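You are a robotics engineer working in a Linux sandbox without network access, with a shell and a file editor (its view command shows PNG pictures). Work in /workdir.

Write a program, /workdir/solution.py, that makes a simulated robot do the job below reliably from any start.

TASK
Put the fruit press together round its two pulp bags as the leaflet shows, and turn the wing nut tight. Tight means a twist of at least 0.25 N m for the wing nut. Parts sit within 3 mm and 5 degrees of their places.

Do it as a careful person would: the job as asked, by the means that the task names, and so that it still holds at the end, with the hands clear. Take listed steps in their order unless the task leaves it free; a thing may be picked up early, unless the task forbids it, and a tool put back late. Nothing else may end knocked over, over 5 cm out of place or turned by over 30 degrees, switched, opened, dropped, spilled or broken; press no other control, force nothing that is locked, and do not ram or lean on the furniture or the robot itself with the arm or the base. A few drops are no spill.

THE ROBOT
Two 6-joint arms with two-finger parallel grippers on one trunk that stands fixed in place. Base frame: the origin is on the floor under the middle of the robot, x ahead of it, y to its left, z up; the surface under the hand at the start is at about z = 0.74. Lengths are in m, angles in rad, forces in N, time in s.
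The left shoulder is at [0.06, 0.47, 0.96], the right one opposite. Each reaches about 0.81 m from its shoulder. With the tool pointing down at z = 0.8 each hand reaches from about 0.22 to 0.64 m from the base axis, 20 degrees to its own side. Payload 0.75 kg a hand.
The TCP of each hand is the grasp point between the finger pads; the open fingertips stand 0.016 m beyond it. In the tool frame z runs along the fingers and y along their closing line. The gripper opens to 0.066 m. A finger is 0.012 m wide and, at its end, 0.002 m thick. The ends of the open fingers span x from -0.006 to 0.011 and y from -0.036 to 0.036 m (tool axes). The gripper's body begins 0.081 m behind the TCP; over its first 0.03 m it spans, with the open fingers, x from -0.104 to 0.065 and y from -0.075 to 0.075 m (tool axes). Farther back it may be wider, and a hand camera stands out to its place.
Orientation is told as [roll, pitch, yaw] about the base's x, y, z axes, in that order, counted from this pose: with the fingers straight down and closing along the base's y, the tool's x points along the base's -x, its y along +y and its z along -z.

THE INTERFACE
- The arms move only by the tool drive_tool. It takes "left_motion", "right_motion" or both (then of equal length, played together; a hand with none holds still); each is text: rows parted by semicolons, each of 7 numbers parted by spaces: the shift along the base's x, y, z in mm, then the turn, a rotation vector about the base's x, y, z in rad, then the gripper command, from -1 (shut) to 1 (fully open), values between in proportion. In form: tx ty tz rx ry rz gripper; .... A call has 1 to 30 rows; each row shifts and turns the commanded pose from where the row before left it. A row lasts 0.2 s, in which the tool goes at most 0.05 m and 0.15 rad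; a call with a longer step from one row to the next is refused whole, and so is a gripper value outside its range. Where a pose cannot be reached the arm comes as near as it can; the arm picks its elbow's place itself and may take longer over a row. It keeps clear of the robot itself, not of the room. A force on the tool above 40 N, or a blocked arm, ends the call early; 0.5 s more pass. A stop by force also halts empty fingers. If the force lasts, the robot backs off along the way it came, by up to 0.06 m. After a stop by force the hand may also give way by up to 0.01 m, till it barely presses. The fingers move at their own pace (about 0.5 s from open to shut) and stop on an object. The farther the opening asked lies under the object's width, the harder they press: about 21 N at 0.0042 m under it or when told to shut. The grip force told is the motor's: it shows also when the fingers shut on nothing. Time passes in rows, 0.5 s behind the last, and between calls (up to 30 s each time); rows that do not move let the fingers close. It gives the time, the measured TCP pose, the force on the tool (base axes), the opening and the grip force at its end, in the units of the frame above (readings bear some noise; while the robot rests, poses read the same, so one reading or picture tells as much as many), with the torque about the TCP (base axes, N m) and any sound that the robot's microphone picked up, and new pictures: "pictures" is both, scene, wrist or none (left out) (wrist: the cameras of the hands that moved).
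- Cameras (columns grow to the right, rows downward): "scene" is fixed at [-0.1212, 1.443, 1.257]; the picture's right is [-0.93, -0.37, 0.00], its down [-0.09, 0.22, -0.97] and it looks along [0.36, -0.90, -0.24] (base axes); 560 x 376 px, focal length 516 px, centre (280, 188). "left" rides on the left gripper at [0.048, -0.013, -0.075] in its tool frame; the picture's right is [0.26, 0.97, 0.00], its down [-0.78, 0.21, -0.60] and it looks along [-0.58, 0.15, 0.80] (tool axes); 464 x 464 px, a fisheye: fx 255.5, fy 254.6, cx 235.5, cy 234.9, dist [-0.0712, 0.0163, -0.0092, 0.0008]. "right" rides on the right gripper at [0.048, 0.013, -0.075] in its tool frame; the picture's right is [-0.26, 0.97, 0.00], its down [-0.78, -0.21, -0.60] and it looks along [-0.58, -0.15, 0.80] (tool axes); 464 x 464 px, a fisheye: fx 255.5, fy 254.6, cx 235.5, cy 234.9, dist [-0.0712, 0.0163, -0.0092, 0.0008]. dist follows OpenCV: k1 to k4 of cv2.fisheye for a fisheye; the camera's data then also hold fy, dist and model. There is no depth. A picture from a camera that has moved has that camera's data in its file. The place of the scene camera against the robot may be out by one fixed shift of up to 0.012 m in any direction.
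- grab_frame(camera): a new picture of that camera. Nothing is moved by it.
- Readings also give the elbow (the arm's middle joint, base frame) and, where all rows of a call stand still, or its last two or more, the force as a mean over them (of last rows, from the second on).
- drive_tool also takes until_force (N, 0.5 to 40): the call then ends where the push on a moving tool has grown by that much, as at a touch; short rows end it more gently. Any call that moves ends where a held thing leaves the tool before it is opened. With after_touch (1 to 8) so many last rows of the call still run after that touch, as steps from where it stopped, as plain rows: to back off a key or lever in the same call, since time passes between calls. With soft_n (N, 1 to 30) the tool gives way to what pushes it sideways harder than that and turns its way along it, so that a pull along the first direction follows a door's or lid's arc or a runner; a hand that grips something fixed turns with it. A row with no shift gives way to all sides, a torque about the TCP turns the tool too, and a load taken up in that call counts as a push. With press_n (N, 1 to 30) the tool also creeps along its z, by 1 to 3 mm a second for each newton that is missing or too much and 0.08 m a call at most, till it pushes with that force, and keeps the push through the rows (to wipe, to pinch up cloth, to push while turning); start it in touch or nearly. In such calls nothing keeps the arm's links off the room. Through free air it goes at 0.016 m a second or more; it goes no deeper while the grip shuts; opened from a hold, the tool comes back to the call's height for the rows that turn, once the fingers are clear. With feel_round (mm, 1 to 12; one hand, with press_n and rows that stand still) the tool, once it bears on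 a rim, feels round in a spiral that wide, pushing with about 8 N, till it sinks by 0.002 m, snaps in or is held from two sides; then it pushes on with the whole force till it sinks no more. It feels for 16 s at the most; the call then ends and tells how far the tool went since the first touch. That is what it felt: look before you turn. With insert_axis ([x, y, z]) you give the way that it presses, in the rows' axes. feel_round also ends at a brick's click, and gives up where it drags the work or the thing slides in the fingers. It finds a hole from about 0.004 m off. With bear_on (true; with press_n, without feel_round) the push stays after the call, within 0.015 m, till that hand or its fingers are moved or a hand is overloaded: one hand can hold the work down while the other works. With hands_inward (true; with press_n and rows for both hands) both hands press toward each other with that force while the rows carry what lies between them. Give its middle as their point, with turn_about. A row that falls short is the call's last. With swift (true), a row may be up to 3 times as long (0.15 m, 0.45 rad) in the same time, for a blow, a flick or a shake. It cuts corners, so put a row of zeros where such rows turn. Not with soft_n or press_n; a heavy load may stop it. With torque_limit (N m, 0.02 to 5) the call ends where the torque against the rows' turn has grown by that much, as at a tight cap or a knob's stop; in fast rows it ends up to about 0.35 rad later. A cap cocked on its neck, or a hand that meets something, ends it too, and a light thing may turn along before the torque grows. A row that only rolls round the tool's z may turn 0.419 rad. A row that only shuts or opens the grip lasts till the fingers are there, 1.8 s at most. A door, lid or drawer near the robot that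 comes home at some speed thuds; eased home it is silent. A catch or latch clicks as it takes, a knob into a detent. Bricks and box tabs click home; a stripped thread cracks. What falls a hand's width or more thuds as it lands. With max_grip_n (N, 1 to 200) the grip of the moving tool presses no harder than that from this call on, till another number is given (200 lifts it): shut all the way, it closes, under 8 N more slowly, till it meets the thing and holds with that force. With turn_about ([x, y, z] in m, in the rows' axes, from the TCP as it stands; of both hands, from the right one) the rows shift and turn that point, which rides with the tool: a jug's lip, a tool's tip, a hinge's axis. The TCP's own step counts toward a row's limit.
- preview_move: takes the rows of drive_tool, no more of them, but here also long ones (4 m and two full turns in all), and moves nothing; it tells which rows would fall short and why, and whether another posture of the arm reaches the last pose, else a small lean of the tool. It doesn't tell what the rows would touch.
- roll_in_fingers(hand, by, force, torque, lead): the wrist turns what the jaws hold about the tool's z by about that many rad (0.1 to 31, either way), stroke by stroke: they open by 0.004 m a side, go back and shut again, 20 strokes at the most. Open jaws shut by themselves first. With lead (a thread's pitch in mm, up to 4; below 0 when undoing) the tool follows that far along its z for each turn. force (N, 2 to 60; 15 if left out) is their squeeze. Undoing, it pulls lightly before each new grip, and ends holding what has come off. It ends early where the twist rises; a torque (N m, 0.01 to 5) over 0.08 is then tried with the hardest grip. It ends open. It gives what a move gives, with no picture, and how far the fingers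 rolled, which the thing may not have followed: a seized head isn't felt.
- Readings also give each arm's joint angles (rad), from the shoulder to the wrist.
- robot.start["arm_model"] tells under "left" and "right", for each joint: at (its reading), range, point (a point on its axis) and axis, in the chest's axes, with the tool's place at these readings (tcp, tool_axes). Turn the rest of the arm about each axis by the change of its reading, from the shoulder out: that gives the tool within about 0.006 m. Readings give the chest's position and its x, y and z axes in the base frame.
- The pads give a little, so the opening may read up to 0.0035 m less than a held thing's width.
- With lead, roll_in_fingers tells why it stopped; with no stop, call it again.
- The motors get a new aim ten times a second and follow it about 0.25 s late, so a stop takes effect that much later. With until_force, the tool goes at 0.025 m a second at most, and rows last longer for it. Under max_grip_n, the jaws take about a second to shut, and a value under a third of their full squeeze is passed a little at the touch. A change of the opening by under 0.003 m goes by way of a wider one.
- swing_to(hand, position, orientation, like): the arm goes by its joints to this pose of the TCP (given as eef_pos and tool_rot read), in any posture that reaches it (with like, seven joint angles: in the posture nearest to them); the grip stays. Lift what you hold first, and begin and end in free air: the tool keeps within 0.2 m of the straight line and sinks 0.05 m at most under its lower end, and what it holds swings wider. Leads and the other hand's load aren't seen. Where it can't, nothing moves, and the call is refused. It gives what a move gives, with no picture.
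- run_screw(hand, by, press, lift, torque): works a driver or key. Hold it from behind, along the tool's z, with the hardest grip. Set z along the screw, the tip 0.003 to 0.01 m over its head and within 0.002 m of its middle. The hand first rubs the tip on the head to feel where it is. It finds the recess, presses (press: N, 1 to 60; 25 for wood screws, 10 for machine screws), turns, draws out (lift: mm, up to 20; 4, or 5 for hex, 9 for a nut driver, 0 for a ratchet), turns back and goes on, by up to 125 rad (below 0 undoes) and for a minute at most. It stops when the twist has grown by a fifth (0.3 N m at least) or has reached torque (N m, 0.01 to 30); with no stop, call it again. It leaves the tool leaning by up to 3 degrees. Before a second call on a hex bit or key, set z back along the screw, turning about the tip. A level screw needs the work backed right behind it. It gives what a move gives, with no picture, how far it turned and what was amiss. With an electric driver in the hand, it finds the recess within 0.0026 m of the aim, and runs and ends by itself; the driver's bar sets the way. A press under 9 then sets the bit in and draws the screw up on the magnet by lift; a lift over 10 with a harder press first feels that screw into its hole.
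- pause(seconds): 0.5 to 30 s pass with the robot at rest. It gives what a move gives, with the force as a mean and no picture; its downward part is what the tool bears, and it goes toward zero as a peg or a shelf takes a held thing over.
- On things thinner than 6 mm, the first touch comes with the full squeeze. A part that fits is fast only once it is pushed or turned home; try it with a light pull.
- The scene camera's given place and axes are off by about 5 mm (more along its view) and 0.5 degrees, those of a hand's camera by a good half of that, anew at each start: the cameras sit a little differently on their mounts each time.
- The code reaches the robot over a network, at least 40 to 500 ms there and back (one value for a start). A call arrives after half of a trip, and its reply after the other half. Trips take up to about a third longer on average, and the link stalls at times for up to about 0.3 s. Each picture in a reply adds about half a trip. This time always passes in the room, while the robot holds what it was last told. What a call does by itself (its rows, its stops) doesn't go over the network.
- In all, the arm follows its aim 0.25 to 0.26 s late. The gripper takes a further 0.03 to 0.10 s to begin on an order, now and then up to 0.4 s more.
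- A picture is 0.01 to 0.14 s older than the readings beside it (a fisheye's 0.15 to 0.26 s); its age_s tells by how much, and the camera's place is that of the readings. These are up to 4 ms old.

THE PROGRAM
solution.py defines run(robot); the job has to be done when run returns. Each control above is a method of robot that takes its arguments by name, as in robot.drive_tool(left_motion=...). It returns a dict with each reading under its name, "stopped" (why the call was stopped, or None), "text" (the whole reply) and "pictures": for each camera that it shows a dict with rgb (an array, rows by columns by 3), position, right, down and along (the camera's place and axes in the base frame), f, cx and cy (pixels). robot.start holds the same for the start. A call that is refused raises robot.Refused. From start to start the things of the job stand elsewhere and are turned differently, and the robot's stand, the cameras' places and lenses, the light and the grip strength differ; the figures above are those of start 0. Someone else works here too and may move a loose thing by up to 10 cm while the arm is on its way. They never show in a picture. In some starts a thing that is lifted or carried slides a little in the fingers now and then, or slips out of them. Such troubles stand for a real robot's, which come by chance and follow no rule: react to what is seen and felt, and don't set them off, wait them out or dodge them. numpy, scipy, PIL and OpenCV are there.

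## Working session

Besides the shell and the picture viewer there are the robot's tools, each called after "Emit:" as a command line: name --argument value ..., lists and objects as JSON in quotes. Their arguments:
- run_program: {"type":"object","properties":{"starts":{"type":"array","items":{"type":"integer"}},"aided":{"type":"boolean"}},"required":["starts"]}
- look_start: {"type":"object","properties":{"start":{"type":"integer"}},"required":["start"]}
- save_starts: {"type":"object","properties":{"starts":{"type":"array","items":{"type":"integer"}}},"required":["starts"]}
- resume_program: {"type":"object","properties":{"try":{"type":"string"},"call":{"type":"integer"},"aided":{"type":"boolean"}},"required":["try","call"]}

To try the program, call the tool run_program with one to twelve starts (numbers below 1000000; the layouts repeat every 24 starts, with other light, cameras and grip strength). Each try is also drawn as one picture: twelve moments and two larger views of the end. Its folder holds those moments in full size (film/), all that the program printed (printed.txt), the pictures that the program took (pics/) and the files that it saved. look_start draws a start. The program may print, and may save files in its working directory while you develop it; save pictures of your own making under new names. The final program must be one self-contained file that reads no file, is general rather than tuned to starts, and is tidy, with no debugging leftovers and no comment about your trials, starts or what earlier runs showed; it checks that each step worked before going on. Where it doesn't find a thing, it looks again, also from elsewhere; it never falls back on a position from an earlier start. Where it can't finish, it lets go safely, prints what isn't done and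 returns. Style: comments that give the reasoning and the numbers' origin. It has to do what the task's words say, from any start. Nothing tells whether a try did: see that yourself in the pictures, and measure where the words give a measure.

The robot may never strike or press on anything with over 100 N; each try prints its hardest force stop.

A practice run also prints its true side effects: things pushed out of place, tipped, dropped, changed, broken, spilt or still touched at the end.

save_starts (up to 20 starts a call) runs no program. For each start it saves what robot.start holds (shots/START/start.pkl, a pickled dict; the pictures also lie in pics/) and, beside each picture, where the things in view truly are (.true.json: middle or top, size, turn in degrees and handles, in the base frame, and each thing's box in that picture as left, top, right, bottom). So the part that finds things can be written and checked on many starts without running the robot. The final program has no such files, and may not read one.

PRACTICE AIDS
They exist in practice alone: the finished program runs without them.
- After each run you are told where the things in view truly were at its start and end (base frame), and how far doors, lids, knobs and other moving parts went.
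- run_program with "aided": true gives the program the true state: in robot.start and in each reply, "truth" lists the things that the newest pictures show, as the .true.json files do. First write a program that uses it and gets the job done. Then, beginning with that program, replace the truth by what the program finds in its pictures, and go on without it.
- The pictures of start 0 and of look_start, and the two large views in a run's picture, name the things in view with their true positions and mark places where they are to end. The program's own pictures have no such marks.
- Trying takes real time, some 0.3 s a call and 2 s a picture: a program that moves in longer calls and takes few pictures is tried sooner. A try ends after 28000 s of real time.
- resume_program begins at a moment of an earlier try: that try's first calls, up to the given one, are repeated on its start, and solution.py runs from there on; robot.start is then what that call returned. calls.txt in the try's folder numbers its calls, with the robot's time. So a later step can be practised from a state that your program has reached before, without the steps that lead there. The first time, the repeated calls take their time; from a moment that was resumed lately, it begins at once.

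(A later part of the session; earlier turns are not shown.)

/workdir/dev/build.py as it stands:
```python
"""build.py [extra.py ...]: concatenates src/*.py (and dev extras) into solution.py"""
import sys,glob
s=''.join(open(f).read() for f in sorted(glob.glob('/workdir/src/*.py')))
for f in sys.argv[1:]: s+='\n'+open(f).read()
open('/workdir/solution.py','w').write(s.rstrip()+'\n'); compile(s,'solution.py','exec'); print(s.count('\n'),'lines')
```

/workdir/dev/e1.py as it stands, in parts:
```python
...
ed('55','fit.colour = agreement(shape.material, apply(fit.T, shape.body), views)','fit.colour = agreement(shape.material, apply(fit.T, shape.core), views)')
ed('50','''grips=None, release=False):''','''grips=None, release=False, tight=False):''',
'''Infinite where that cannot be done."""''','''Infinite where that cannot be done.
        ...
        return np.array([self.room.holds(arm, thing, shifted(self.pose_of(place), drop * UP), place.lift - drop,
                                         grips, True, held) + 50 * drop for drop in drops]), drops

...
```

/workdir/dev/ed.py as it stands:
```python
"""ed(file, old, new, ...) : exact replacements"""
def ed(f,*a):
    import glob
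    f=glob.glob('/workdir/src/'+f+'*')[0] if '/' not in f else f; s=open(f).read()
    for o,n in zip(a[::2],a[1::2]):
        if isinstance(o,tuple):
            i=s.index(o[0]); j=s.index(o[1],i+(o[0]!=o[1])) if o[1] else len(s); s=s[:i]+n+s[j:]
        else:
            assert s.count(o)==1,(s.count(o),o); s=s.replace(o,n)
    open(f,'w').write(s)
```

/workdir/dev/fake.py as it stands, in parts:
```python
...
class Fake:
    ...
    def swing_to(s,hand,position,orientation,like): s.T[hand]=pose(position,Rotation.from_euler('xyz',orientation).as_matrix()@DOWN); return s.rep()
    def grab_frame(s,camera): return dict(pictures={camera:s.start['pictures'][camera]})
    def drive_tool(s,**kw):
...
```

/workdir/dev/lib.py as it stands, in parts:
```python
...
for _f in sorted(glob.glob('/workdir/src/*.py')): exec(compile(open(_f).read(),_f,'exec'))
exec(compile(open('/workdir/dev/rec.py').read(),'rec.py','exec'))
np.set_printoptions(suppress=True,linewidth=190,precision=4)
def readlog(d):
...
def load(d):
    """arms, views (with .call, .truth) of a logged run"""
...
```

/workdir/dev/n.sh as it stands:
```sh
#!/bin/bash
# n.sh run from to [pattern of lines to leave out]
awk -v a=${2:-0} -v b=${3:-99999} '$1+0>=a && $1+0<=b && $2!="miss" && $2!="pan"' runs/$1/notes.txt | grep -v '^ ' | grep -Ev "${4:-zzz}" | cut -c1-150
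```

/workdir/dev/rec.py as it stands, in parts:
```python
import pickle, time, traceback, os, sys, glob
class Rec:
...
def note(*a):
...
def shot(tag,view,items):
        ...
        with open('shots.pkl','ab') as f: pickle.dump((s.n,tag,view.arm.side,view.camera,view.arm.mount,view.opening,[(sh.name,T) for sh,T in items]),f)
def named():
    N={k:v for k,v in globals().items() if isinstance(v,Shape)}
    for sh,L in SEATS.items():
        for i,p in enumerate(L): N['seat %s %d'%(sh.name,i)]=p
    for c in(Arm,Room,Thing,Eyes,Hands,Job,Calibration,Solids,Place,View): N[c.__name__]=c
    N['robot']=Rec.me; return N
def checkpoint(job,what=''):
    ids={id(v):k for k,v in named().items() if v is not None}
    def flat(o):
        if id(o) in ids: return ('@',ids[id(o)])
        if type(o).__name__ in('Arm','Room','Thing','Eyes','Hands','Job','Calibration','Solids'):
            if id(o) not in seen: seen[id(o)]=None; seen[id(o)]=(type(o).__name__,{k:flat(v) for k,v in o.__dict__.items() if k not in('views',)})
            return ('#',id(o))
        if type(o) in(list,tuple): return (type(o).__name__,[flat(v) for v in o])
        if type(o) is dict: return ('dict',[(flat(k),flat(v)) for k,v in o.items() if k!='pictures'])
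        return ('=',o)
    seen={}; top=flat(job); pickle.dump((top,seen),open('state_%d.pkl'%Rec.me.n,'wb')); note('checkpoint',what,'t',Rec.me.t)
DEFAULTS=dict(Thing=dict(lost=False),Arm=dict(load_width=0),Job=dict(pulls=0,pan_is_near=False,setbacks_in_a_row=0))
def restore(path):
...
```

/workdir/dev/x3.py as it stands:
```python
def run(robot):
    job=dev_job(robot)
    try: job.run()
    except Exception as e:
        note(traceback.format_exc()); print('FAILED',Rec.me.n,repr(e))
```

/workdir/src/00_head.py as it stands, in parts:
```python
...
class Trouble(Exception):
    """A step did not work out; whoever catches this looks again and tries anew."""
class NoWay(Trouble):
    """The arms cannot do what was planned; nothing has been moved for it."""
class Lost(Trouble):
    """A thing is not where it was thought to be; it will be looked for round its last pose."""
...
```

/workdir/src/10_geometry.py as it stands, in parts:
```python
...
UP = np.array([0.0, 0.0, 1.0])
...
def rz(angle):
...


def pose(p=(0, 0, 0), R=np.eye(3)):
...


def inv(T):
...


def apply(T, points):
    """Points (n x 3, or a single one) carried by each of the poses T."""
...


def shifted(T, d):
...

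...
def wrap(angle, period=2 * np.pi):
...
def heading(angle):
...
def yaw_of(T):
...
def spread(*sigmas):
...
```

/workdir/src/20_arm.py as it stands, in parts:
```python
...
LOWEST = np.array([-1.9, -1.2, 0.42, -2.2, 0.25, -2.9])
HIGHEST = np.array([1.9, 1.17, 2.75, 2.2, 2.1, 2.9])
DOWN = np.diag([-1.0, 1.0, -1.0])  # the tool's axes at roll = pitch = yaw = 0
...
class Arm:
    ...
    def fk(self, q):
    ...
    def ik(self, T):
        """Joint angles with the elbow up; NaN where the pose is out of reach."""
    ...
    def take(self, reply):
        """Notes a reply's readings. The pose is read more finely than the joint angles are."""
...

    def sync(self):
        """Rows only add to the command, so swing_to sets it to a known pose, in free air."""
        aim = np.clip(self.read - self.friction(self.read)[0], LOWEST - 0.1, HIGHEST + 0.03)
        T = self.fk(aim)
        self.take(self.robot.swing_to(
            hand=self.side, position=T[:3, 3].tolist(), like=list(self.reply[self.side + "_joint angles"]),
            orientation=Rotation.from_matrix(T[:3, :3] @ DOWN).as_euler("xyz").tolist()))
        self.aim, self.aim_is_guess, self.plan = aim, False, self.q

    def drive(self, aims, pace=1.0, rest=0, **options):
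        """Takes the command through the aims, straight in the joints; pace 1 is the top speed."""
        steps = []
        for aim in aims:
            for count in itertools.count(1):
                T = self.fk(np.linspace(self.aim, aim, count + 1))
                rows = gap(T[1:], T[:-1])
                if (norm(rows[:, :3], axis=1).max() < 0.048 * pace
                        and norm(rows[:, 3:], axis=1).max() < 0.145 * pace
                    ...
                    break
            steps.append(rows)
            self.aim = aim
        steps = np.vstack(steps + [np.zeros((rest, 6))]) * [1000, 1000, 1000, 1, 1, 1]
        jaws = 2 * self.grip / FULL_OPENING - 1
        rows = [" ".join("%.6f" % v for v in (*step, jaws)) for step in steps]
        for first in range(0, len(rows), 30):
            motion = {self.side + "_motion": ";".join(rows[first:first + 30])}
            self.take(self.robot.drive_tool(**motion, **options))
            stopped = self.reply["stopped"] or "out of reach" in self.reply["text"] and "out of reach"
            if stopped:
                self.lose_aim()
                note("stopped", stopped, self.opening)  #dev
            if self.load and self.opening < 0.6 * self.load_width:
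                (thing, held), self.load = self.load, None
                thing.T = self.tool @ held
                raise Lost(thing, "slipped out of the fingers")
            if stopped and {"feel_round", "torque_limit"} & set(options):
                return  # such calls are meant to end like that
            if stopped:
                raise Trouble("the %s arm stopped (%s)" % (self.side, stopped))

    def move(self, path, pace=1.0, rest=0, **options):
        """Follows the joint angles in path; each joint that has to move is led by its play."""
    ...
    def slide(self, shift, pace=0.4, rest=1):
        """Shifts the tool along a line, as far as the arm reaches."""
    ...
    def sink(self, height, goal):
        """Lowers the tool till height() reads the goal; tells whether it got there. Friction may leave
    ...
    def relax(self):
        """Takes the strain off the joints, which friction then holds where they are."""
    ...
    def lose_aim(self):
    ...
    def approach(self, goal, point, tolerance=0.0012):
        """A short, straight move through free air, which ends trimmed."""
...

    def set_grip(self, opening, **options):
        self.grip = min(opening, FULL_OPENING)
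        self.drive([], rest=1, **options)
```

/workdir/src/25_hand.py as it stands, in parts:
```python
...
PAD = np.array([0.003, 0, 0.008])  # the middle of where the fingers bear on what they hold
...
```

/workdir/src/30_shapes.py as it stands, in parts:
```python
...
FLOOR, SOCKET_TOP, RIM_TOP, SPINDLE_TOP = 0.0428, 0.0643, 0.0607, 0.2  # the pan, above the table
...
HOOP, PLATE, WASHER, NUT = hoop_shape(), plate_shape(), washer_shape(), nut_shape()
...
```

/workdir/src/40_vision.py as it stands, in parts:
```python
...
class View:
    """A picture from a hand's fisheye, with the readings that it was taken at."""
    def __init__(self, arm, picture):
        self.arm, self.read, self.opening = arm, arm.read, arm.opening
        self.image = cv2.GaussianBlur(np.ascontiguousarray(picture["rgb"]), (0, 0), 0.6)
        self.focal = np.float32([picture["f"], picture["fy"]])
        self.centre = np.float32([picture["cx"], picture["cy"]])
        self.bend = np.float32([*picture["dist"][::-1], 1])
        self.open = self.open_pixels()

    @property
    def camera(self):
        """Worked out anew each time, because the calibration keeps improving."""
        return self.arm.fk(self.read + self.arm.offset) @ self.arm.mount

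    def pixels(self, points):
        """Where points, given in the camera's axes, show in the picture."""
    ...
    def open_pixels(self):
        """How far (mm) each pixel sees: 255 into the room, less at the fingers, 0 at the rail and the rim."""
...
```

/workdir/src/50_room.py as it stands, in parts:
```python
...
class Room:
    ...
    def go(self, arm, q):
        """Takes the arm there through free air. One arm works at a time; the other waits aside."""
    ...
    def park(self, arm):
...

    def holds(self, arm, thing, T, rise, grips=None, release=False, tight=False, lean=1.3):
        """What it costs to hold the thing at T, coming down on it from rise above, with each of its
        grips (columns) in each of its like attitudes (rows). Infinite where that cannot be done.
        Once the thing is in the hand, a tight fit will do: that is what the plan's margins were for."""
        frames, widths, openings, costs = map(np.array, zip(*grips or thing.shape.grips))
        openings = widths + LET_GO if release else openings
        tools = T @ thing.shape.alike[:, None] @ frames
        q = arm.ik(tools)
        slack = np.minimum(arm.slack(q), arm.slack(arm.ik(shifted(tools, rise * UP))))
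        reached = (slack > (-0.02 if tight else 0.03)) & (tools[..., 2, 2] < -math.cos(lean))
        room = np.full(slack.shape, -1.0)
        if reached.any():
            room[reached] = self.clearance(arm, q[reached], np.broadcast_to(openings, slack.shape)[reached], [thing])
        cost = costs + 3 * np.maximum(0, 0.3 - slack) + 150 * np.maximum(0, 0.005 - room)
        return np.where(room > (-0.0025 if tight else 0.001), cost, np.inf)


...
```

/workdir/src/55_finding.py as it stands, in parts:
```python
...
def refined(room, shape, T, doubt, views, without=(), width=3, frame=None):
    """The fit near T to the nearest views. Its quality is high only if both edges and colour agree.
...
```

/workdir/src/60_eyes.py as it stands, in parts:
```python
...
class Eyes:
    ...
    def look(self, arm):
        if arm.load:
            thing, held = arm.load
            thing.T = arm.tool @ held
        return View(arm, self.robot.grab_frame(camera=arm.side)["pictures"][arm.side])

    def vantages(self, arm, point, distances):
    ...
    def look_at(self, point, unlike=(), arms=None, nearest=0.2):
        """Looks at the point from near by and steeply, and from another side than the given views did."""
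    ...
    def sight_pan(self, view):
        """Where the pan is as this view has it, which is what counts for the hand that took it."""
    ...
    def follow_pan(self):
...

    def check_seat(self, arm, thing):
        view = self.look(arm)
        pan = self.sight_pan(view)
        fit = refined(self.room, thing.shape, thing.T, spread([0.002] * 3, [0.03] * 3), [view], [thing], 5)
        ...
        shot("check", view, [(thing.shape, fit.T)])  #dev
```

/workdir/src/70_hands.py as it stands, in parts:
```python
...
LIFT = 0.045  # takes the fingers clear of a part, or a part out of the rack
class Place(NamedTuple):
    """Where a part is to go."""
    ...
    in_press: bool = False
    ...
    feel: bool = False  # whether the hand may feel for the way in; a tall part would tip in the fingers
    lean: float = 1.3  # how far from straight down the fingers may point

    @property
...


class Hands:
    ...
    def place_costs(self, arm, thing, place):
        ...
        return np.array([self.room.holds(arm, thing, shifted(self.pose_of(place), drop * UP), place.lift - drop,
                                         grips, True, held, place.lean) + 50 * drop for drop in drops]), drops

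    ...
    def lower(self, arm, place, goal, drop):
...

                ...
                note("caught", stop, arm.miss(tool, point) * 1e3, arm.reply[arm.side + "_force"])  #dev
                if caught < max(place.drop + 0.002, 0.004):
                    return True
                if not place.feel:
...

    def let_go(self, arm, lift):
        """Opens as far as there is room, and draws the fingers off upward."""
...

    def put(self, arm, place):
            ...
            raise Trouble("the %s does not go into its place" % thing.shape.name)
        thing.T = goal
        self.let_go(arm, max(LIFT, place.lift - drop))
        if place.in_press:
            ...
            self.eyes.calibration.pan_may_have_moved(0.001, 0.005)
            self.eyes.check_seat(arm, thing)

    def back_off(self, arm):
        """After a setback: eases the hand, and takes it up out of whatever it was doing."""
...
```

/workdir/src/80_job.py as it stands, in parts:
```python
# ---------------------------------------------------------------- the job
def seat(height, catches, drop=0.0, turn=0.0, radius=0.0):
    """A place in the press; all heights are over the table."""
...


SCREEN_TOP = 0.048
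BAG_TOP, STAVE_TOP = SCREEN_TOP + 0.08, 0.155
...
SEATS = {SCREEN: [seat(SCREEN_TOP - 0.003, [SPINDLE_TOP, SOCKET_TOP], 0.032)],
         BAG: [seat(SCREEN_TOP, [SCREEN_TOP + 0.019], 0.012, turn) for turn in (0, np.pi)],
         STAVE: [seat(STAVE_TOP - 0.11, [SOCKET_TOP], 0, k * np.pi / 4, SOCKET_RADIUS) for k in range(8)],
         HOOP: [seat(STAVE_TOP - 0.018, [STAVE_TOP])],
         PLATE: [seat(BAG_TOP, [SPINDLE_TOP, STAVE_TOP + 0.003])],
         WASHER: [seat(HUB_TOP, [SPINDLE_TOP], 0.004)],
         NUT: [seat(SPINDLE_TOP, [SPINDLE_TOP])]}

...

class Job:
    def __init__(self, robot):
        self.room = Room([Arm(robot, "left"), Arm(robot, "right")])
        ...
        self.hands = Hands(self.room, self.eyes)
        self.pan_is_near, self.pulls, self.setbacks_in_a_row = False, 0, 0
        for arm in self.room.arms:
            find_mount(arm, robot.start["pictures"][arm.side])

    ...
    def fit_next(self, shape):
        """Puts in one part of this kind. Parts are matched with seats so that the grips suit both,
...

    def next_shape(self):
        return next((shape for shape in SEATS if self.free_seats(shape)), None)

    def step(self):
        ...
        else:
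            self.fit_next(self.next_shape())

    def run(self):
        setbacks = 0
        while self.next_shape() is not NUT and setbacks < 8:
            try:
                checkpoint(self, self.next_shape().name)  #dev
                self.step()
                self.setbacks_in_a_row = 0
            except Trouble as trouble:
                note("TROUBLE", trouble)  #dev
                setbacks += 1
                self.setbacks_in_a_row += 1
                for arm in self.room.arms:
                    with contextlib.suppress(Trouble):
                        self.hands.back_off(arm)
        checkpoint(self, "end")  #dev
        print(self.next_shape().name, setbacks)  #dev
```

```bash
cd /workdir && for d in runs/019*; do echo $d; grep checkpoint $d/notes.txt | tail -1; stat -c '%w %y' $d/notes.txt; grep -c grab_frame $d/calls.txt; wc -l $d/calls.txt; done; du -sh runs; df -h /workdir | tail -1; ls runs/019_start20; head -c 600 runs/019_start20/calls.txt
```

```text
runs/019_start14
595 checkpoint end t 1026.2
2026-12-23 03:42:17.785947866 +0000 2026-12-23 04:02:05.202095732 +0000
124
595 runs/019_start14/calls.txt
runs/019_start17
720 checkpoint end t 1431.7
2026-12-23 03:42:18.688158272 +0000 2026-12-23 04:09:32.096863326 +0000
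149
720 runs/019_start17/calls.txt
runs/019_start2
579 checkpoint end t 947.6
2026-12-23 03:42:17.831642969 +0000 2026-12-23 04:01:33.347819378 +0000
133
579 runs/019_start2/calls.txt
runs/019_start20
1182 checkpoint end t 2255.3
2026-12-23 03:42:18.360366987 +0000 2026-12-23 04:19:04.028255623 +0000
349
1182 runs/019_start20/calls.txt
3.3G	runs
/dev/vda        252G  4.8G   77G   6% /
calls.txt
film
film.png
log.pkl
notes.txt
pics
printed.txt
shots.pkl
solution.py
state_0.pkl
state_1182.pkl
state_123.pkl
state_145.pkl
state_204.pkl
state_261.pkl
state_312.pkl
state_338.pkl
state_373.pkl
state_411.pkl
state_436.pkl
state_461.pkl
state_484.pkl
state_513.pkl
state_542.pkl
state_558.pkl
state_581.pkl
state_586.pkl
state_593.pkl
state_601.pkl
state_627.pkl
state_633.pkl
state_642.pkl
state_658.pkl
state_77.pkl
state_928.pkl
state_96.pkl
1 0.8 s swing_to
2 4.8 s drive_tool
3 5.6 s swing_to
4 11.4 s drive_tool
5 14.2 s drive_tool
6 14.3 s grab_frame
7 16.3 s drive_tool
8 16.4 s grab_frame
9 18.3 s drive_tool
10 18.3 s grab_frame
11 20.6 s drive_tool
12 20.7 s grab_frame
13 23.5 s drive_tool
14 23.6 s grab_frame
15 26.1 s drive_tool
16 26.2 s grab_frame
17 28.2 s drive_tool
18 28.3 s grab_frame
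19 30.6 s drive_tool
20 30.6 s grab_frame
21 33.5 s drive_tool
22 33.6 s grab_frame
23 39.2 s drive_tool
24 42.0 s drive_tool
25 42.1 s grab_frame
26 44.1 s drive_tool
27 44.2 s grab_frame
28 46.3 s drive_tool
29 46.4 s grab_frame
30 48.6
```

```bash
cd /workdir && cat > /tmp/a.py <<'E'
exec(open('/workdir/dev/lib.py').read())
for d in ['019_start2','019_start14','019_start17','019_start20','020_start20','021_start20','022_start20']:
    L=readlog(d); w=open(f'/workdir/runs/{d}/notes.txt').read().split(); first=int(w[0]) if w[1]=='resumed' else 0
    for i,(n,kw,r) in enumerate(L,first):
        if 'feel_round' in kw: print(d,i,r['stopped'],'|',r['text'].split('chest axes')[1].split('\n')[1:],[k for k in r if k not in L[1][2]])
E
python /tmp/a.py; dev/n.sh 022_start20 | head -40; cat runs/024_start20/printed.txt | head; ls runs/024_start20
```

```text
019_start14 141 stopped in row 1 (right hand): it sank and bears again, or is held from two sides; the commanded pose is now the measured one | ['stopped in row 1 (right hand): it sank and bears again, or is held from two sides; the commanded pose is now the measured one'] ['left_mean force', 'right_mean force', "right joints allow a turn about the tool's z of", 'the right tool went since the first touch', 'stopped in row 1 (right hand)']
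566 resumed /workdir/runs/020_start20/state_566.pkl
570 pick wing nut left 9 0.436 0.853 117 [0.1 -0.6 -1.0 4.4 -9.2 4.5]
570    true pick [-4.3 -1.7 2.6] yaw 0 tilt 0 0.8
574 down [-0.378 0.374 -0.086 0.397 -0.489 0.250]
575 down [0.4 0.4 1.0 1.3 -0.5 1.1]
576 shut 0.0315 0.032 [-0.3 0.5 1.0 5.3 1.2 1.0]
578 held  0.827 0.843 91 [-0.9 0.3 0.2 -0.3 -14.0 3.6]
578    true held [-4.5 -1.2 1.9] yaw 0 tilt 1 0.9
578 checkpoint nut in hand t 874.2
578 put wing nut left True 0.207 0
582 held  0.744 0.778 91 [0.0 0.1 -0.1 -4.8 -9.6 6.7]
582    true held [-4.9 -1.1 1.2] yaw 0 tilt 1 0.7
583 above (([353.0 -78.0 964.0] 172.0 1)) [354.7 -76.7 965.3] -1.3 0.0315 (0.6 -0.9 2.2) (0.13 0.1 -0.03) ()
583 checkpoint above t 887.8
584 -0.003 True [-0.2 0.7 1.8 2.5 1.1 -0.4]
584 sunk (([354.0 -78.0 957.0] 173.0 0)) [355.8 -77.0 958.0] -1.3 0.0315 (0 -2.4 3.4) (0.1 0.11 -0.04) ()
586 push 2.6 2.6 (0.3 -6.6 10.2)
586 -0.008 True [-0.6 0.6 5.4 2.8 12.8 -0.7]
586 sunk (([355.0 -78.0 953.0] 173.0 0)) [355.9 -76.8 954.4] -1.3 0.0315 (0.3 -6.6 10.2) (0.26 0.2 0.02) ()
588 push 8.5 8.4 (-3.3 -2.0 15.2)
588 -0.014 False [-0.9 0.8 5.6 8.5 27.0 3.4]
588 sunk (([355.0 -78.0 953.0] 172.0 0)) [355.9 -76.9 954.2] -1.3 0.0315 (-3.3 -2.0 15.2) (0.54 0.15 0.07) ()
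589 checkpoint on t 892.7
592 let go (([355.0 -78.0 953.0] 172.0 0)) [354.9 -75.0 996.0] -1.3 0.0453 (-4.5 14.0 -3.4) (-0.08 -0.06 0) ()
594 later (([355.0 -78.0 953.0] 172.0 0)) [355.0 -75.2 996.5] -1.3 0.0453 (-3.3 11.2 -2.9) (-0.11 -0.11 0) ()
594 checkpoint free t 899.2
calls.txt
film
film.png
log.pkl
notes.txt
pics
printed.txt
shots.pkl
solution.py
state_724.pkl
state_757.pkl
```

View /workdir/runs/024_start20/film.png

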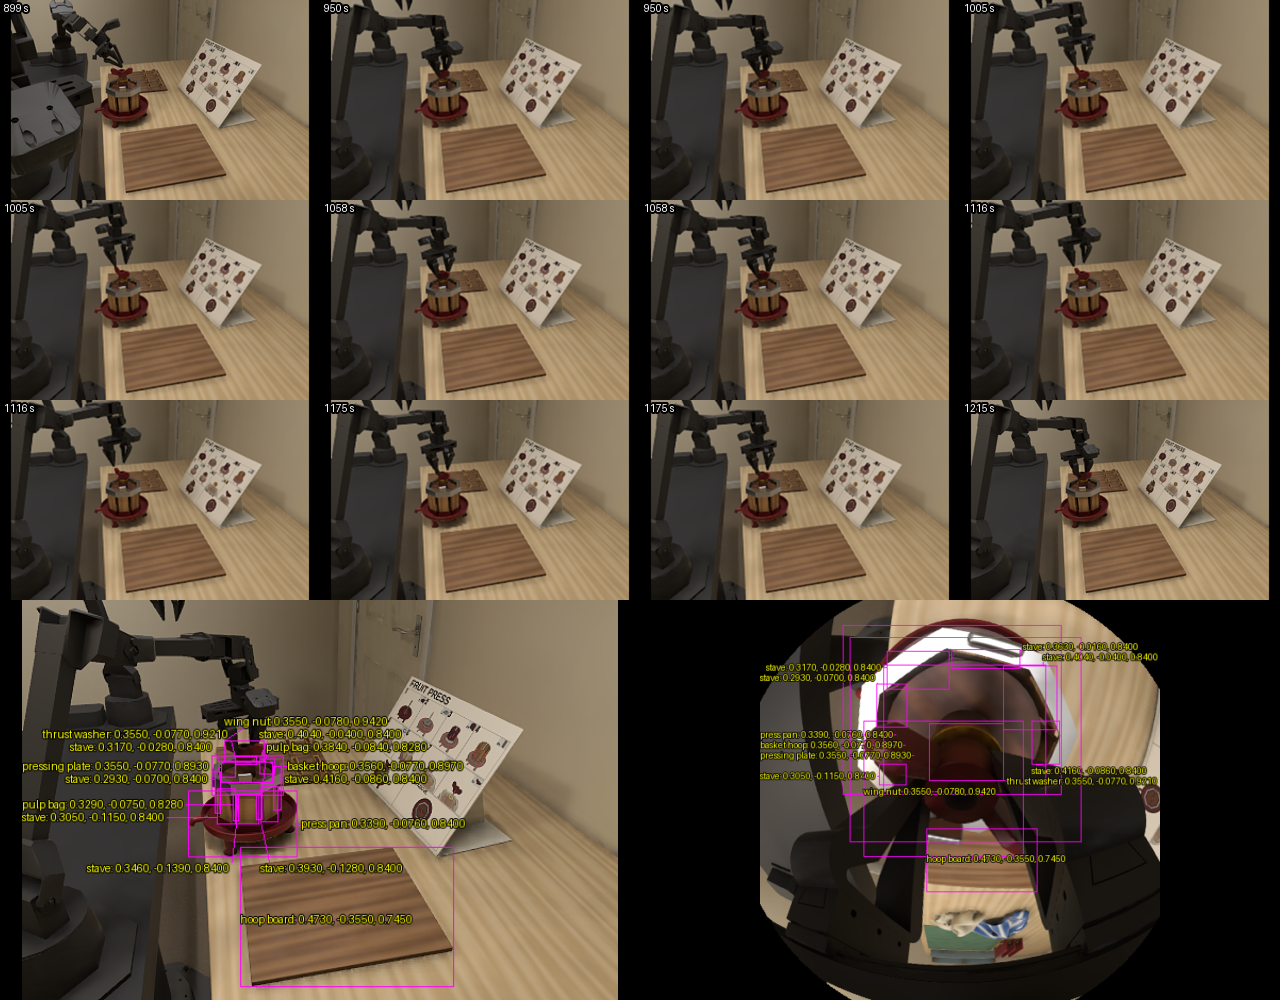

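```bash
cd /workdir && python -c "
import json
d=json.load(open('shots/0/pics/000_scene.true.json')); print(d.keys())
for k,v in d.items():
    if k!='things': print(k,str(v)[:1500])
print(d['things'][0])
"; ls start0 start0/pics
```

```text
dict_keys(['time_s', 'things'])
time_s 0.0
{'name': 'press pan', 'centre': [0.473, -0.02, 0.84], 'size': [0.21, 0.241, 0.2], 'yaw': -91.0, 'tilt': 0, 'foot_top_z': [0.74, 0.94], 'box': [244, 159, 315, 231]}
start0:
pics

start0/pics:
000_left.json
000_left.png
000_right.json
000_right.png
000_scene.json
000_scene.png
```

View /workdir/start0/pics/000_scene.png

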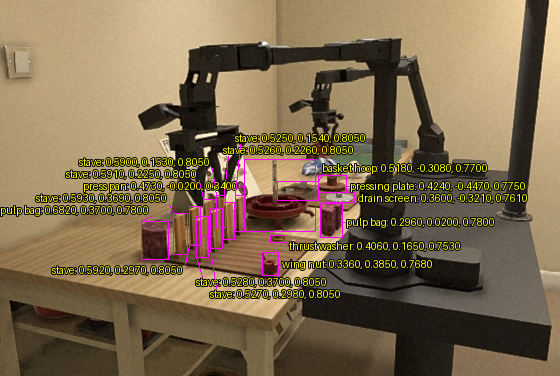

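```bash
cd /workdir && python - <<'E'
import json
for t in json.load(open('shots/0/pics/000_scene.true.json'))['things']:
    if t['name'] in('pulp bag','basket hoop'): print(t)
E
for d in 019_start2 019_start14 019_start17 019_start20; do awk '/pick pulp/{f=1} /checkpoint/{f=0} f' runs/$d/notes.txt | grep -E "pick|shut|held|put|check" | cut -c1-120; done; python dev/acc.py 019_start2 019_start14 019_start17 019_start20 | grep -E "bag|hoop"
```

```text
{'name': 'pulp bag', 'centre': [0.682, 0.37, 0.78], 'size': [0.103, 0.049, 0.08], 'yaw': -34.0, 'tilt': 0, 'foot_top_z': [0.74, 0.82], 'box': [141, 221, 168, 259]}
{'name': 'pulp bag', 'centre': [0.296, 0.02, 0.78], 'size': [0.103, 0.049, 0.08], 'yaw': -92.0, 'tilt': 0, 'foot_top_z': [0.74, 0.82], 'box': [320, 203, 342, 237]}
{'name': 'basket hoop', 'centre': [0.518, -0.308, 0.77], 'size': [0.146, 0.146, 0.041], 'yaw': -93.0, 'tilt': 0, 'foot_top_z': [0.75, 0.791], 'box': [277, 181, 318, 200]}
70 pick pulp bag left 6 0.632 0.909 95 [-0.3 0.2 0.4 6.9 1.6 18.9]
70    true pick [-5.8 0.6 0.8] yaw 0 tilt 0 0.5
76 shut 0.046 0.047 [-0.1 -0.5 -0.0 2.9 0.7 -0.4]
78 held 0 1.8 1.8 0.516 0.751 78 [-0.7 -1.7 -0.6 7.2 -13.1 -0.5]
78    true held [-5.4 1.0 -0.2] yaw 0 tilt 1 1.0
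78 put pulp bag left False 0.012 0
80 held 0 1.7 1.8 0.489 0.729 77 [0.4 -0.0 -0.1 -1.6 6.4 -3.1]
80    true held [-6.1 0.5 0.1] yaw 0 tilt 0 0.4
134 pick pulp bag left 47 0.542 0.779 88 [-2.0 1.5 0.2 4.4 -1.4 0.6]
134    true pick [-7.0 0.0 -0.5] yaw 1 tilt 0 1.0
139 shut 0.0462 0.047 [-0.4 -1.2 0.4 1.1 0.8 -4.4]
141 held 0 1.8 1.8 0.495 0.838 72 [0.1 0.6 -0.5 4.9 -8.5 10.9]
141    true held [-6.0 0.3 -0.3] yaw 0 tilt 1 0.7
141 put pulp bag left True 0.0257 0
144 held 0 1.8 1.8 0.497 0.798 69 [-0.0 -0.1 -0.2 3.7 7.7 -4.6]
144    true held [-7.7 -0.3 -0.5] yaw -1 tilt 2 1.1
154 check 0.512 0.748 83 [1.6 -1.3 -1.6 -2.2 -12.9 -4.5]
154    true check [-8.8 -0.5 0.3] yaw 0 tilt 0 1.0
157 pick pulp bag left 9 0.584 0.838 96 [-0.4 1.5 0.3 0.3 -2.2 1.1]
157    true pick [-6.2 -0.1 -0.2] yaw 0 tilt 0 0.1
163 shut 0.0465 0.047 [0.3 -0.8 -0.2 0.4 -3.0 4.7]
165 held 0 1.9 1.9 0.606 0.905 82 [-0.4 -0.9 -0.4 -0.4 -5.2 -2.5]
165    true held [-6.7 0.6 -0.8] yaw 0 tilt 0 0.1
165 put pulp bag left True 1.2 0.008
168 held 0 1.8 1.8 0.541 0.811 81 [0.4 -0.1 -0.2 0.1 1.9 -0.5]
168    true held [-5.3 0.5 -0.2] yaw 0 tilt 1 0.3
174 put pulp bag left True 1.2 0.008
176 held 0 1.8 1.8 0.558 0.816 82 [1.3 -0.0 -0.2 -0.9 19.5 -2.4]
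176    true held [-5.5 -0.1 -0.8] yaw 1 tilt 2 1.4
187 check 0.466 0.714 88 [-6.1 2.2 -1.0 16.7 94.4 6.6]
187    true check [-2.1 -3.0 -2.4] yaw 0 tilt 0 5.3
156 pick pulp bag left 9 0.498 0.687 96 [-2.8 1.9 -0.7 -13.9 -3.7 -26.5]
156    true pick [-1.4 -3.3 2.3] yaw 0 tilt 0 0.9
165 shut 0.0469 0.047 [-0.6 -0.4 0.2 5.0 0.6 -1.8]
167 held 0 1.7 1.7 0.481 0.71 86 [-0.1 -0.3 -0.9 -4.1 4.7 -2.2]
167    true held [-1.2 -3.8 1.6] yaw 0 tilt 1 0.2
167 put pulp bag left True 0.0151 0
170 held 0 1.7 1.7 0.502 0.713 85 [0.3 -0.0 -0.4 -1.1 2.8 -1.7]
170    true held [-1.8 -3.3 0.4] yaw 0 tilt 1 0.9
179 check 0.535 0.739 95 [0.1 -1.3 -1.2 -4.5 0.3 -6.8]
179    true check [-2.3 -3.2 0.3] yaw -1 tilt 0 0.3
182 pick pulp bag left 47 0.494 0.685 93 [1.8 1.3 0.1 -26.7 -4.8 25.4]
182    true pick [-2.4 -6.2 2.3] yaw 0 tilt 9 8.5
189 shut 0.0469 0.047 [-0.7 0.4 -0.2 -0.4 -1.3 -1.1]
191 held 0 1.8 1.8 0.527 0.776 80 [-1.1 -0.5 -0.7 20.8 -28.0 -6.7]
191    true held [-1.8 -6.1 2.5] yaw 0 tilt 10 9.9
191 put pulp bag left True 1.2 0.008
194 held 0 1.7 1.7 0.437 0.666 71 [0.8 -0.6 -0.6 10.6 6.5 -6.0]
194    true held [-4.8 -5.5 0.2] yaw 0 tilt 2 1.3
203 put pulp bag left True 1.3 0.008
205 held 0 1.7 1.7 0.45 0.703 70 [0.8 0.0 -0.1 1.2 8.3 -1.0]
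205    true held [-3.8 -5.2 -0.9] yaw -1 tilt 2 1.0
211 put pulp bag left True 1.3 0.008
213 held 0 1.7 1.7 0.441 0.662 70 [0.5 0.1 -0.2 -0.1 7.9 -0.6]
213    true held [-4.2 -5.7 -0.5] yaw -1 tilt 2 1.0
221 check 0.503 0.717 84 [3.5 -0.9 -1.1 -4.8 -10.7 -13.9]
221    true check [-5.0 -5.1 -1.1] yaw 0 tilt 0 0.9
124 pick pulp bag left 9 0.547 0.769 96 [0.8 -0.1 0.8 -14.4 -6.1 -1.7]
124    true pick [4.7 -0.0 0.3] yaw 0 tilt 0 0.6
129 shut 0.0466 0.047 [-0.4 -0.7 -0.5 9.1 2.7 -1.7]
131 held 0 1.7 1.7 0.515 0.747 85 [-0.5 -0.5 -0.5 -0.4 0.5 -13.3]
131    true held [4.9 0.1 -1.0] yaw 0 tilt 1 0.6
131 put pulp bag left True 0.0372 0
135 held 0 1.7 1.8 0.509 0.746 82 [0.5 0.2 -0.8 -6.6 -0.1 -6.6]
135    true held [1.9 0.5 1.1] yaw -1 tilt 1 0.9
144 put pulp bag left True 0.00224 0
146 held 0 1.7 1.8 0.469 0.718 81 [0.3 0.1 -0.2 -1.5 4.1 -3.7]
146    true held [1.4 0.9 0.2] yaw -1 tilt 1 1.1
151 put pulp bag left True 0.00255 0
153 held 0 1.7 1.7 0.485 0.738 83 [0.2 0.1 0.2 0.8 4.6 0.7]
153    true held [1.4 1.1 1.1] yaw -1 tilt 1 1.1
161 check 0.606 0.854 95 [0.2 -1.6 -1.5 -7.2 7.8 5.4]
161    true check [1.0 1.1 1.9] yaw 0 tilt 0 0.4
164 pick pulp bag left 47 0.447 0.62 93 [0.6 0.7 0.7 14.9 1.3 -1.6]
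164    true pick [3.7 0.4 1.7] yaw 0 tilt 0 1.3
169 shut 0.0466 0.047 [-0.8 0.3 0.4 7.1 8.2 -1.6]
171 held 0 1.7 1.7 0.474 0.682 81 [-0.0 2.4 -0.6 -12.9 3.9 -7.0]
171    true held [4.3 0.5 1.3] yaw -1 tilt 1 1.9
171 put pulp bag left True 1.3 0
176 held 0 1.8 1.8 0.476 0.77 72 [0.6 -0.0 -0.9 1.9 8.4 2.9]
176    true held [-1.8 0.2 0.2] yaw -1 tilt 2 0.9
187 put pulp bag left True 1.4 0.004
189 held 0 1.8 1.7 0.497 0.76 70 [0.6 -0.1 -0.2 4.2 8.9 1.7]
189    true held [-1.5 -0.4 0.1] yaw -1 tilt 2 1.4
195 put pulp bag left True 1.4 0.012
197 held 0 1.8 1.8 0.511 0.763 71 [0.1 -0.0 -0.1 1.0 2.2 1.0]
197    true held [-1.7 -0.2 0.5] yaw 0 tilt 1 0.8
207 check 0.463 0.669 80 [0.7 1.0 -0.8 -0.8 -6.3 -6.2]
207    true check [-1.8 -0.7 1.3] yaw 0 tilt 0 0.7
126 pick pulp bag left 50 0.59 0.836 93 [0.0 1.9 0.7 -2.6 -4.4 5.5]
126    true pick [-6.1 -3.8 1.0] yaw 0 tilt 0 0.7
131 shut 0.0469 0.047 [-0.2 0.3 0.2 2.8 1.6 3.9]
133 held 0 1.8 1.8 0.45 0.81 82 [-0.6 1.0 -0.2 1.7 -7.6 7.1]
133    true held [-6.7 -3.4 0.8] yaw 0 tilt 1 0.5
133 put pulp bag left True 0.0264 0
136 held 0 1.8 1.9 0.507 0.842 71 [0.2 -0.2 -0.4 3.9 -1.0 1.3]
136    true held [-6.4 -2.2 -0.8] yaw -1 tilt 1 0.4
145 check 0.529 0.808 76 [0.2 0.8 -0.8 7.1 -1.7 -0.2]
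145    true check [-7.2 -2.8 0.9] yaw 1 tilt 0 0.4
148 pick pulp bag left 9 0.567 0.798 96 [0.6 -0.7 -0.9 3.3 -5.9 -0.8]
148    true pick [-6.7 -1.0 1.9] yaw 0 tilt 0 1.0
153 shut 0.0464 0.047 [0.1 -0.5 0.3 4.6 3.2 -1.5]
155 held 0 1.7 1.7 0.436 0.685 87 [-0.4 -0.2 -0.3 -4.4 6.8 -3.2]
155    true held [-6.5 -1.7 1.6] yaw 1 tilt 1 0.6
155 put pulp bag left True 1.2 0
160 held 0 1.8 1.8 0.477 0.757 84 [0.7 0.1 -0.6 -5.5 10.4 -5.5]
160    true held [-3.2 -1.8 0.1] yaw 1 tilt 1 1.1
169 put pulp bag left True 1.3 0.012
171 held 0 1.8 1.8 0.525 0.814 84 [0.1 0.3 -0.0 -4.0 1.2 -1.6]
171    true held [-4.2 -1.3 0.7] yaw 0 tilt 1 0.6
176 put pulp bag left True 1.3 0.012
178 held 0 1.8 1.8 0.498 0.79 84 [0.137 -0.158 -0.156 -0.353 -0.639 0.426]
178    true held [-3.0 -2.3 0.2] yaw 0 tilt 1 1.1
184 put pulp bag left True 1.3 0.012
186 held 0 1.8 1.8 0.53 0.825 83 [0.1 0.3 0.1 -2.1 0.2 -3.9]
186    true held [-3.9 -2.1 0.9] yaw 0 tilt 1 0.7
193 put pulp bag left True 1.3 0.012
195 held 0 1.8 1.8 0.522 0.799 81 [0.3 0.1 -0.3 -3.0 7.9 -0.7]
195    true held [-4.2 -1.8 0.7] yaw -1 tilt 1 0.9
204 check 0.451 0.686 83 [-3.6 3.3 -0.7 33.9 45.3 12.4]
204    true check [-3.2 -4.4 -0.2] yaw -1 tilt 0 3.2
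_start2 141 lp bag l: above [ 0 -2 24] -1° t1 | end [-1 -3  0] -1° t0
_start2 165 lp bag l: above [-3  0 24] 0° t1 | caught [-4  3 19] 0° t1 above [-2  0 24] 0° t1 | caught [-3  2 12] 0° t1 | end [-3  2  0] 0° t0
_start2 396 t hoop r: above [ 1  1 16] 0° t10 | caught [-2 -3  0] 0° t0 above [-1 -2 22] 0° t1 | caught [-1 -3  1] 0° t1 above [-1 -2 21] 0° t0 | caught [-1 -2  1] 0° t0 above [-2 -1 18] 0° t0 | caught [-2 -2  1] 0° t0 | end [-1 -2  1] 0° t0
start14 167 lp bag l: above [-2  0 24] 0° t1 | end [-2  1  0] -1° t0
start14 191 lp bag l: above [-2  0 25] 0° t1 | caught [ 0 -3 13] 0° t0 above [-2 -1 24] 0° t1 | caught [ 0 -3 13] 0° t0 above [-2 -1 25] 0° t1 | end [ 1 -2  0] -1° t0
start14 474 t hoop r: above [-1 -1 20] 0° t0 | caught [-5 -3  1] 0° t0 | end [-3 -2  1] 0° t0
start17 131 lp bag l: above [ 0 -1 23] 0° t1 | caught [-4  3 19] 1° t1 above [-2  0 25] 0° t1 | caught [-3  3 19] 0° t1 above [-2  0 25] 0° t1 | end [-2  1  0] 1° t0
start17 171 lp bag l: above [-2 -1 23] 0° t2 | caught [ 2 -3 11] 1° t0 above [-2  0 25] 0° t1 | caught [ 1 -3 10] 0° t0 above [-2  0 22] 0° t1 | end [-2  0  0] 1° t0
start17 517 t hoop r: above [ 2  0 22] 1° t2 | caught [-1  0 13] 2° t11 above [ 2 -1 24] 1° t2 | caught [-2  0 13] 2° t11 above [ 2 -1 24] 1° t2 | caught [-2  0 12] 2° t11 above [ 2  0 24] 0° t2 | end [-4 -4  1] 0° t1
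start20 133 lp bag l: above [-2  0 23] 0° t1 | end [-2  0  0] 1° t0
start20 155 lp bag l: above [-2 -2 21] 0° t1 | caught [-3  2 19] 1° t1 above [-2  0 25] 0° t1 | caught [-4  4 21] 1° t1 above [-2  0 26] 0° t1 | caught [-4  2 19] 0° t1 above [-2  0 25] 0° t1 | caught [-4  1 19] 0° t1 above [-2  0 25] 0° t0 | end [-1  2  0] 0° t0
start20 498 t hoop r: above [ 2 -2 20] 1° t1 | caught [-1 -2  1] 0° t0 | end [-1 -2  1] 0° t0
```

```bash
cd /workdir && cat > /tmp/e.py <<'E'
exec(open('dev/ed.py').read())
ed('20',
('    def sync(self):','    def drive('),'''    def sync(self):
        """Rows only add to the command, so swing_to sets it to a known pose, in free air."""
        aim = np.clip(self.read - self.friction(self.read)[0], LOWEST - 0.1, HIGHEST + 0.03)
        T = self.fk(aim)
        with contextlib.suppress(self.robot.Refused):  # then the guess has to do for one more move
            self.take(self.robot.swing_to(
                hand=self.side, position=T[:3, 3].tolist(), like=list(self.reply[self.side + "_joint angles"]),
                orientation=Rotation.from_matrix(T[:3, :3] @ DOWN).as_euler("xyz").tolist()))
            self.aim, self.aim_is_guess, self.plan = aim, False, self.q

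''',
'''            self.take(self.robot.drive_tool(**motion, **options))
''','''            try:
                self.take(self.robot.drive_tool(**motion, **options))
            except self.robot.Refused as refusal:
                self.lose_aim()
                raise Trouble("the %s arm refused a move (%s)" % (self.side, refusal)) from refusal
''',
'''            if stopped and {"feel_round", "torque_limit"} & set(options):
                return  # such calls are meant to end like that
            if stopped:
''','''            if stopped and "feel_round" not in options:  # feeling is meant to end in a stop
''',
'''    def set_grip(self''','''    def roll(self, angle):
        """Rolls the hand clockwise, and tells the twist that its motor then bears."""
        self.move([self.plan + [0, 0, 0, 0, 0, angle]], rest=2)
        return -np.dot(self.reply[self.side + "_wrist_torque"], self.tool[:3, 2])

    def set_grip(self''')
ed('40',
'''        self.open = self.open_pixels()
''','''        self.open = self.open_pixels()
        self.trim = np.eye(4)  # what is known of this one view's error, in the camera's axes
''',
'''@ self.arm.mount

    def pixels''','''@ self.arm.mount @ self.trim

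    def pixels''')
ed('50',', release=False, tight=False, lean=1.3):',', release=False, tight=False):',
'''(tools[..., 2, 2] < -math.cos(lean))''','''(tools[..., 2, 2] < -0.27)''')
ed('60',('    def check_seat',None),'''    def press_views(self, arm, views, count):
        """Adds views of the press, each set right by the pan as it shows it."""
        for _ in range(count):
            for view in self.look_at(apply(self.pan.T, 0.1 * UP), views, [arm]) if views else [self.look(arm)]:
                pan = self.sight_pan(view)
                if pan is not None:
                    view.pan = inv(view.camera) @ pan
                    views.append(view)
        for view in views:
            view.trim = view.trim @ inv(view.camera) @ self.pan.T @ inv(view.pan)
        return views

    def inspect(self, arm):
        views = self.press_views(arm, [], 3)
        log_press(self, views)  #dev
''')
ed('70',
'''    lean: float = 1.3  # how far from straight down the fingers may point
''','''    play: bool = False  # whether the part stays wherever it is set down, with nothing to guide it
''',
'grips, True, held, place.lean)','grips, True, held)',
'''                if caught < max(place.drop + 0.002, 0.004):
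''','''                if caught < max(place.drop + 0.002, min(0.004, top / 2)):
''',
'''    def let_go(self''','''    def true_up(self, arm, goal):
        """Bearing down bends the arm, which pushes the load aside. This sets it straight again."""
        tool, point = goal @ inv(arm.load[1]), apply(arm.load[1], arm.load[0].shape.middle)
        arm.relax()
        miss = arm.miss(tool, point)
        note("aside", miss * 1e3)  #dev
        if norm(miss[:2]) > 0.0012 or abs(miss[5]) > 0.025:
            arm.approach(shifted(tool, (0.003 - miss[2]) * UP), point, 0.001)

    def let_go(self''',
'''        thing.T = goal
        self.let_go''','''        if place.play:
            self.true_up(arm, goal)
        thing.T = goal
        self.let_go''',
'self.eyes.check_seat(arm, thing)','self.eyes.inspect(arm)')
ed('80',
('def seat(','SCREEN_TOP = '),'''def seat(height, catches, drop=0.0, turn=0.0, radius=0.0, play=False):
    """A place in the press; all heights are over the table."""
    return Place(pose(radius * heading(turn) + height * UP, rz(turn)), True, tuple(c - height for c in catches), drop,
                 SPINDLE_TOP in catches, play)


''',
'0.012, turn) for','0.012, turn, 0.0015, play=True) for',
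'[STAVE_TOP])],','[STAVE_TOP], play=True)],',
'NUT: [seat(SPINDLE_TOP, [SPINDLE_TOP])]}','NUT: [seat(SPINDLE_TOP - 0.005, [SPINDLE_TOP])]}  # that far it sinks before its thread bites',
'''class Job:
''','''# The task asks for 0.25 N m; the motor's friction blurs the reading. Once the nut bears, its twist
# grows by about 1 N m a radian. A stroke ends where, rolled back by half a turn, the next can begin.
TIGHT, NUT_STIFFNESS, STROKE_END = 0.42, 1.0, 1.9


class Job:
''',
'''        self.pan_is_near, self.pulls, self.setbacks_in_a_row = False, 0, 0
''','''        self.pan_is_near = self.tight = False
        self.pulls = self.strokes = self.setbacks_in_a_row = 0
''',
'''    def next_shape(self):''','''    def turn_nut(self):
        """One stroke: a hand takes the nut's hub from above and rolls till it is tight, or half a turn."""
        room, eyes, grip = self.room, self.eyes, NUT.grips[0]
        nut = next(thing for thing in room.things if thing.shape is NUT)
        above = shifted(nut.T @ NUT.alike @ grip.T, LIFT * UP)
        arm = min(room.arms, key=lambda arm: norm(nut.middle - arm.shoulder))
        q = arm.ik(above)
        if np.isnan(q).any():
            raise NoWay("no hand reaches the wing nut from above")
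        attitude = np.argmin(np.abs(q[:, 5] - (STROKE_END - np.pi)))
        room.go(arm, q[attitude])
        view = eyes.look(arm)
        pan = eyes.sight_pan(view)
        if pan is None:
            raise Lost(eyes.pan)
        fit = refined(room, NUT, pan @ nut.in_pan @ NUT.alike[attitude], spread(0.0007, 0.0007, 0.002, 0.01, 0.01, 0.1),
                      [view], [nut], 7)
        seen = inv(pan) @ fit.T
        note("nut", fit.quality, fit.score, fit.count, seen[:3, 3] * 1e3, wrap(yaw_of(seen) - yaw_of(nut.in_pan), np.pi))  #dev
        shot("nut", view, [(NUT, fit.T)])  #dev
        nut.in_pan = pose(seen[2, 3] * UP, rz(yaw_of(seen)))
        tool = pose(apply(pan, seen[2, 3] * UP), rz(yaw_of(fit.T))) @ grip.T
        arm.set_grip(grip.opening + 0.006)
        arm.approach(shifted(tool, 0.024 * UP) @ pose(R=rz(-0.06)), PAD)
        friction = arm.roll(0.06)
        if not arm.sink(lambda: -arm.miss(tool, PAD)[2], 0):
            raise Trouble("the fingers do not go over the wing nut")
        arm.set_grip(0)
        start, twist, twists = arm.q[5], 0.0, []
        while twist < TIGHT and arm.plan[5] < STROKE_END - 0.01:
            step = np.clip((TIGHT - twist) / NUT_STIFFNESS, 0.07, 0.36)
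            twist = arm.roll(min(step, STROKE_END - arm.plan[5])) - friction
            twists.append(twist)  #dev
        note("stroke", friction, arm.opening, np.array(twists))  #dev
        self.tight, self.strokes = twist >= TIGHT, self.strokes + 1
        nut.in_pan = nut.in_pan @ pose(R=rz(start - arm.q[5]))
        arm.relax()
        arm.set_grip(grip.opening + 0.006)
        arm.slide(LIFT * UP)
        eyes.follow_pan()
        if self.tight:
            eyes.inspect(arm)

    def next_shape(self):''',
'''        else:
            self.fit_next(self.next_shape())
''','''        elif self.next_shape():
            self.fit_next(self.next_shape())
        else:
            self.turn_nut()
''',
('    def run(self):',None),'''    def run(self):
        setbacks = 0
        while not self.tight and setbacks < 12 and self.setbacks_in_a_row < 5 and self.strokes < 24:
            try:
                checkpoint(self, getattr(self.next_shape(), "name", "stroke"))  #dev
                self.step()
                self.setbacks_in_a_row = 0
            except Trouble as trouble:
                note("TROUBLE", trouble)  #dev
                setbacks += 1
                self.setbacks_in_a_row += 1
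                for arm in self.room.arms:
                    with contextlib.suppress(Trouble):
                        self.hands.back_off(arm)
        checkpoint(self, "end")  #dev
        for arm in self.room.arms:
            with contextlib.suppress(Trouble):
                self.room.park(arm)
        print(getattr(self.next_shape(), "name", self.tight), setbacks)  #dev
''')
ed('/workdir/dev/rec.py',
"note('checkpoint',what,'t',Rec.me.t)","note('checkpoint',what,'t',Rec.me.t,'cpu',time.process_time(),'MB',resource.getrusage(0).ru_maxrss//1000)",
"import pickle, time,","import resource, pickle, time,",
"Job=dict(pulls=0,","Job=dict(tight=False,strokes=0,pulls=0,",
"def named():","""def log_press(eyes,views):
    s=Rec.me
    if isinstance(s,Rec):
        with open('press.pkl','ab') as f: pickle.dump((s.n,[(v.call,v.arm.side,inv(v.pan),v.arm.mount,v.opening,v.arm.table_tint) for v in views],[(t.shape.name,t.in_pan,t.seat.T) for t in eyes.room.things if t.seat]),f)
    note('check',len(views))
def named():""")
ed('60','''        return View(arm, self.robot.grab_frame(camera=arm.side)["pictures"][arm.side])
''','''        return View(arm, self.robot.grab_frame(camera=arm.side)["pictures"][arm.side])
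''')
ed('40','''        self.open = self.open_pixels()
''','''        self.open = self.open_pixels()
        self.call = Rec.me and Rec.me.n  #dev
''')
E
python /tmp/e.py && python dev/build.py dev/rec.py dev/x3.py && free -m
```

```text
2158 lines
               total        used        free      shared  buff/cache   available
Mem:            3984         371        3096          13         746        3612
Swap:              0           0           0
```

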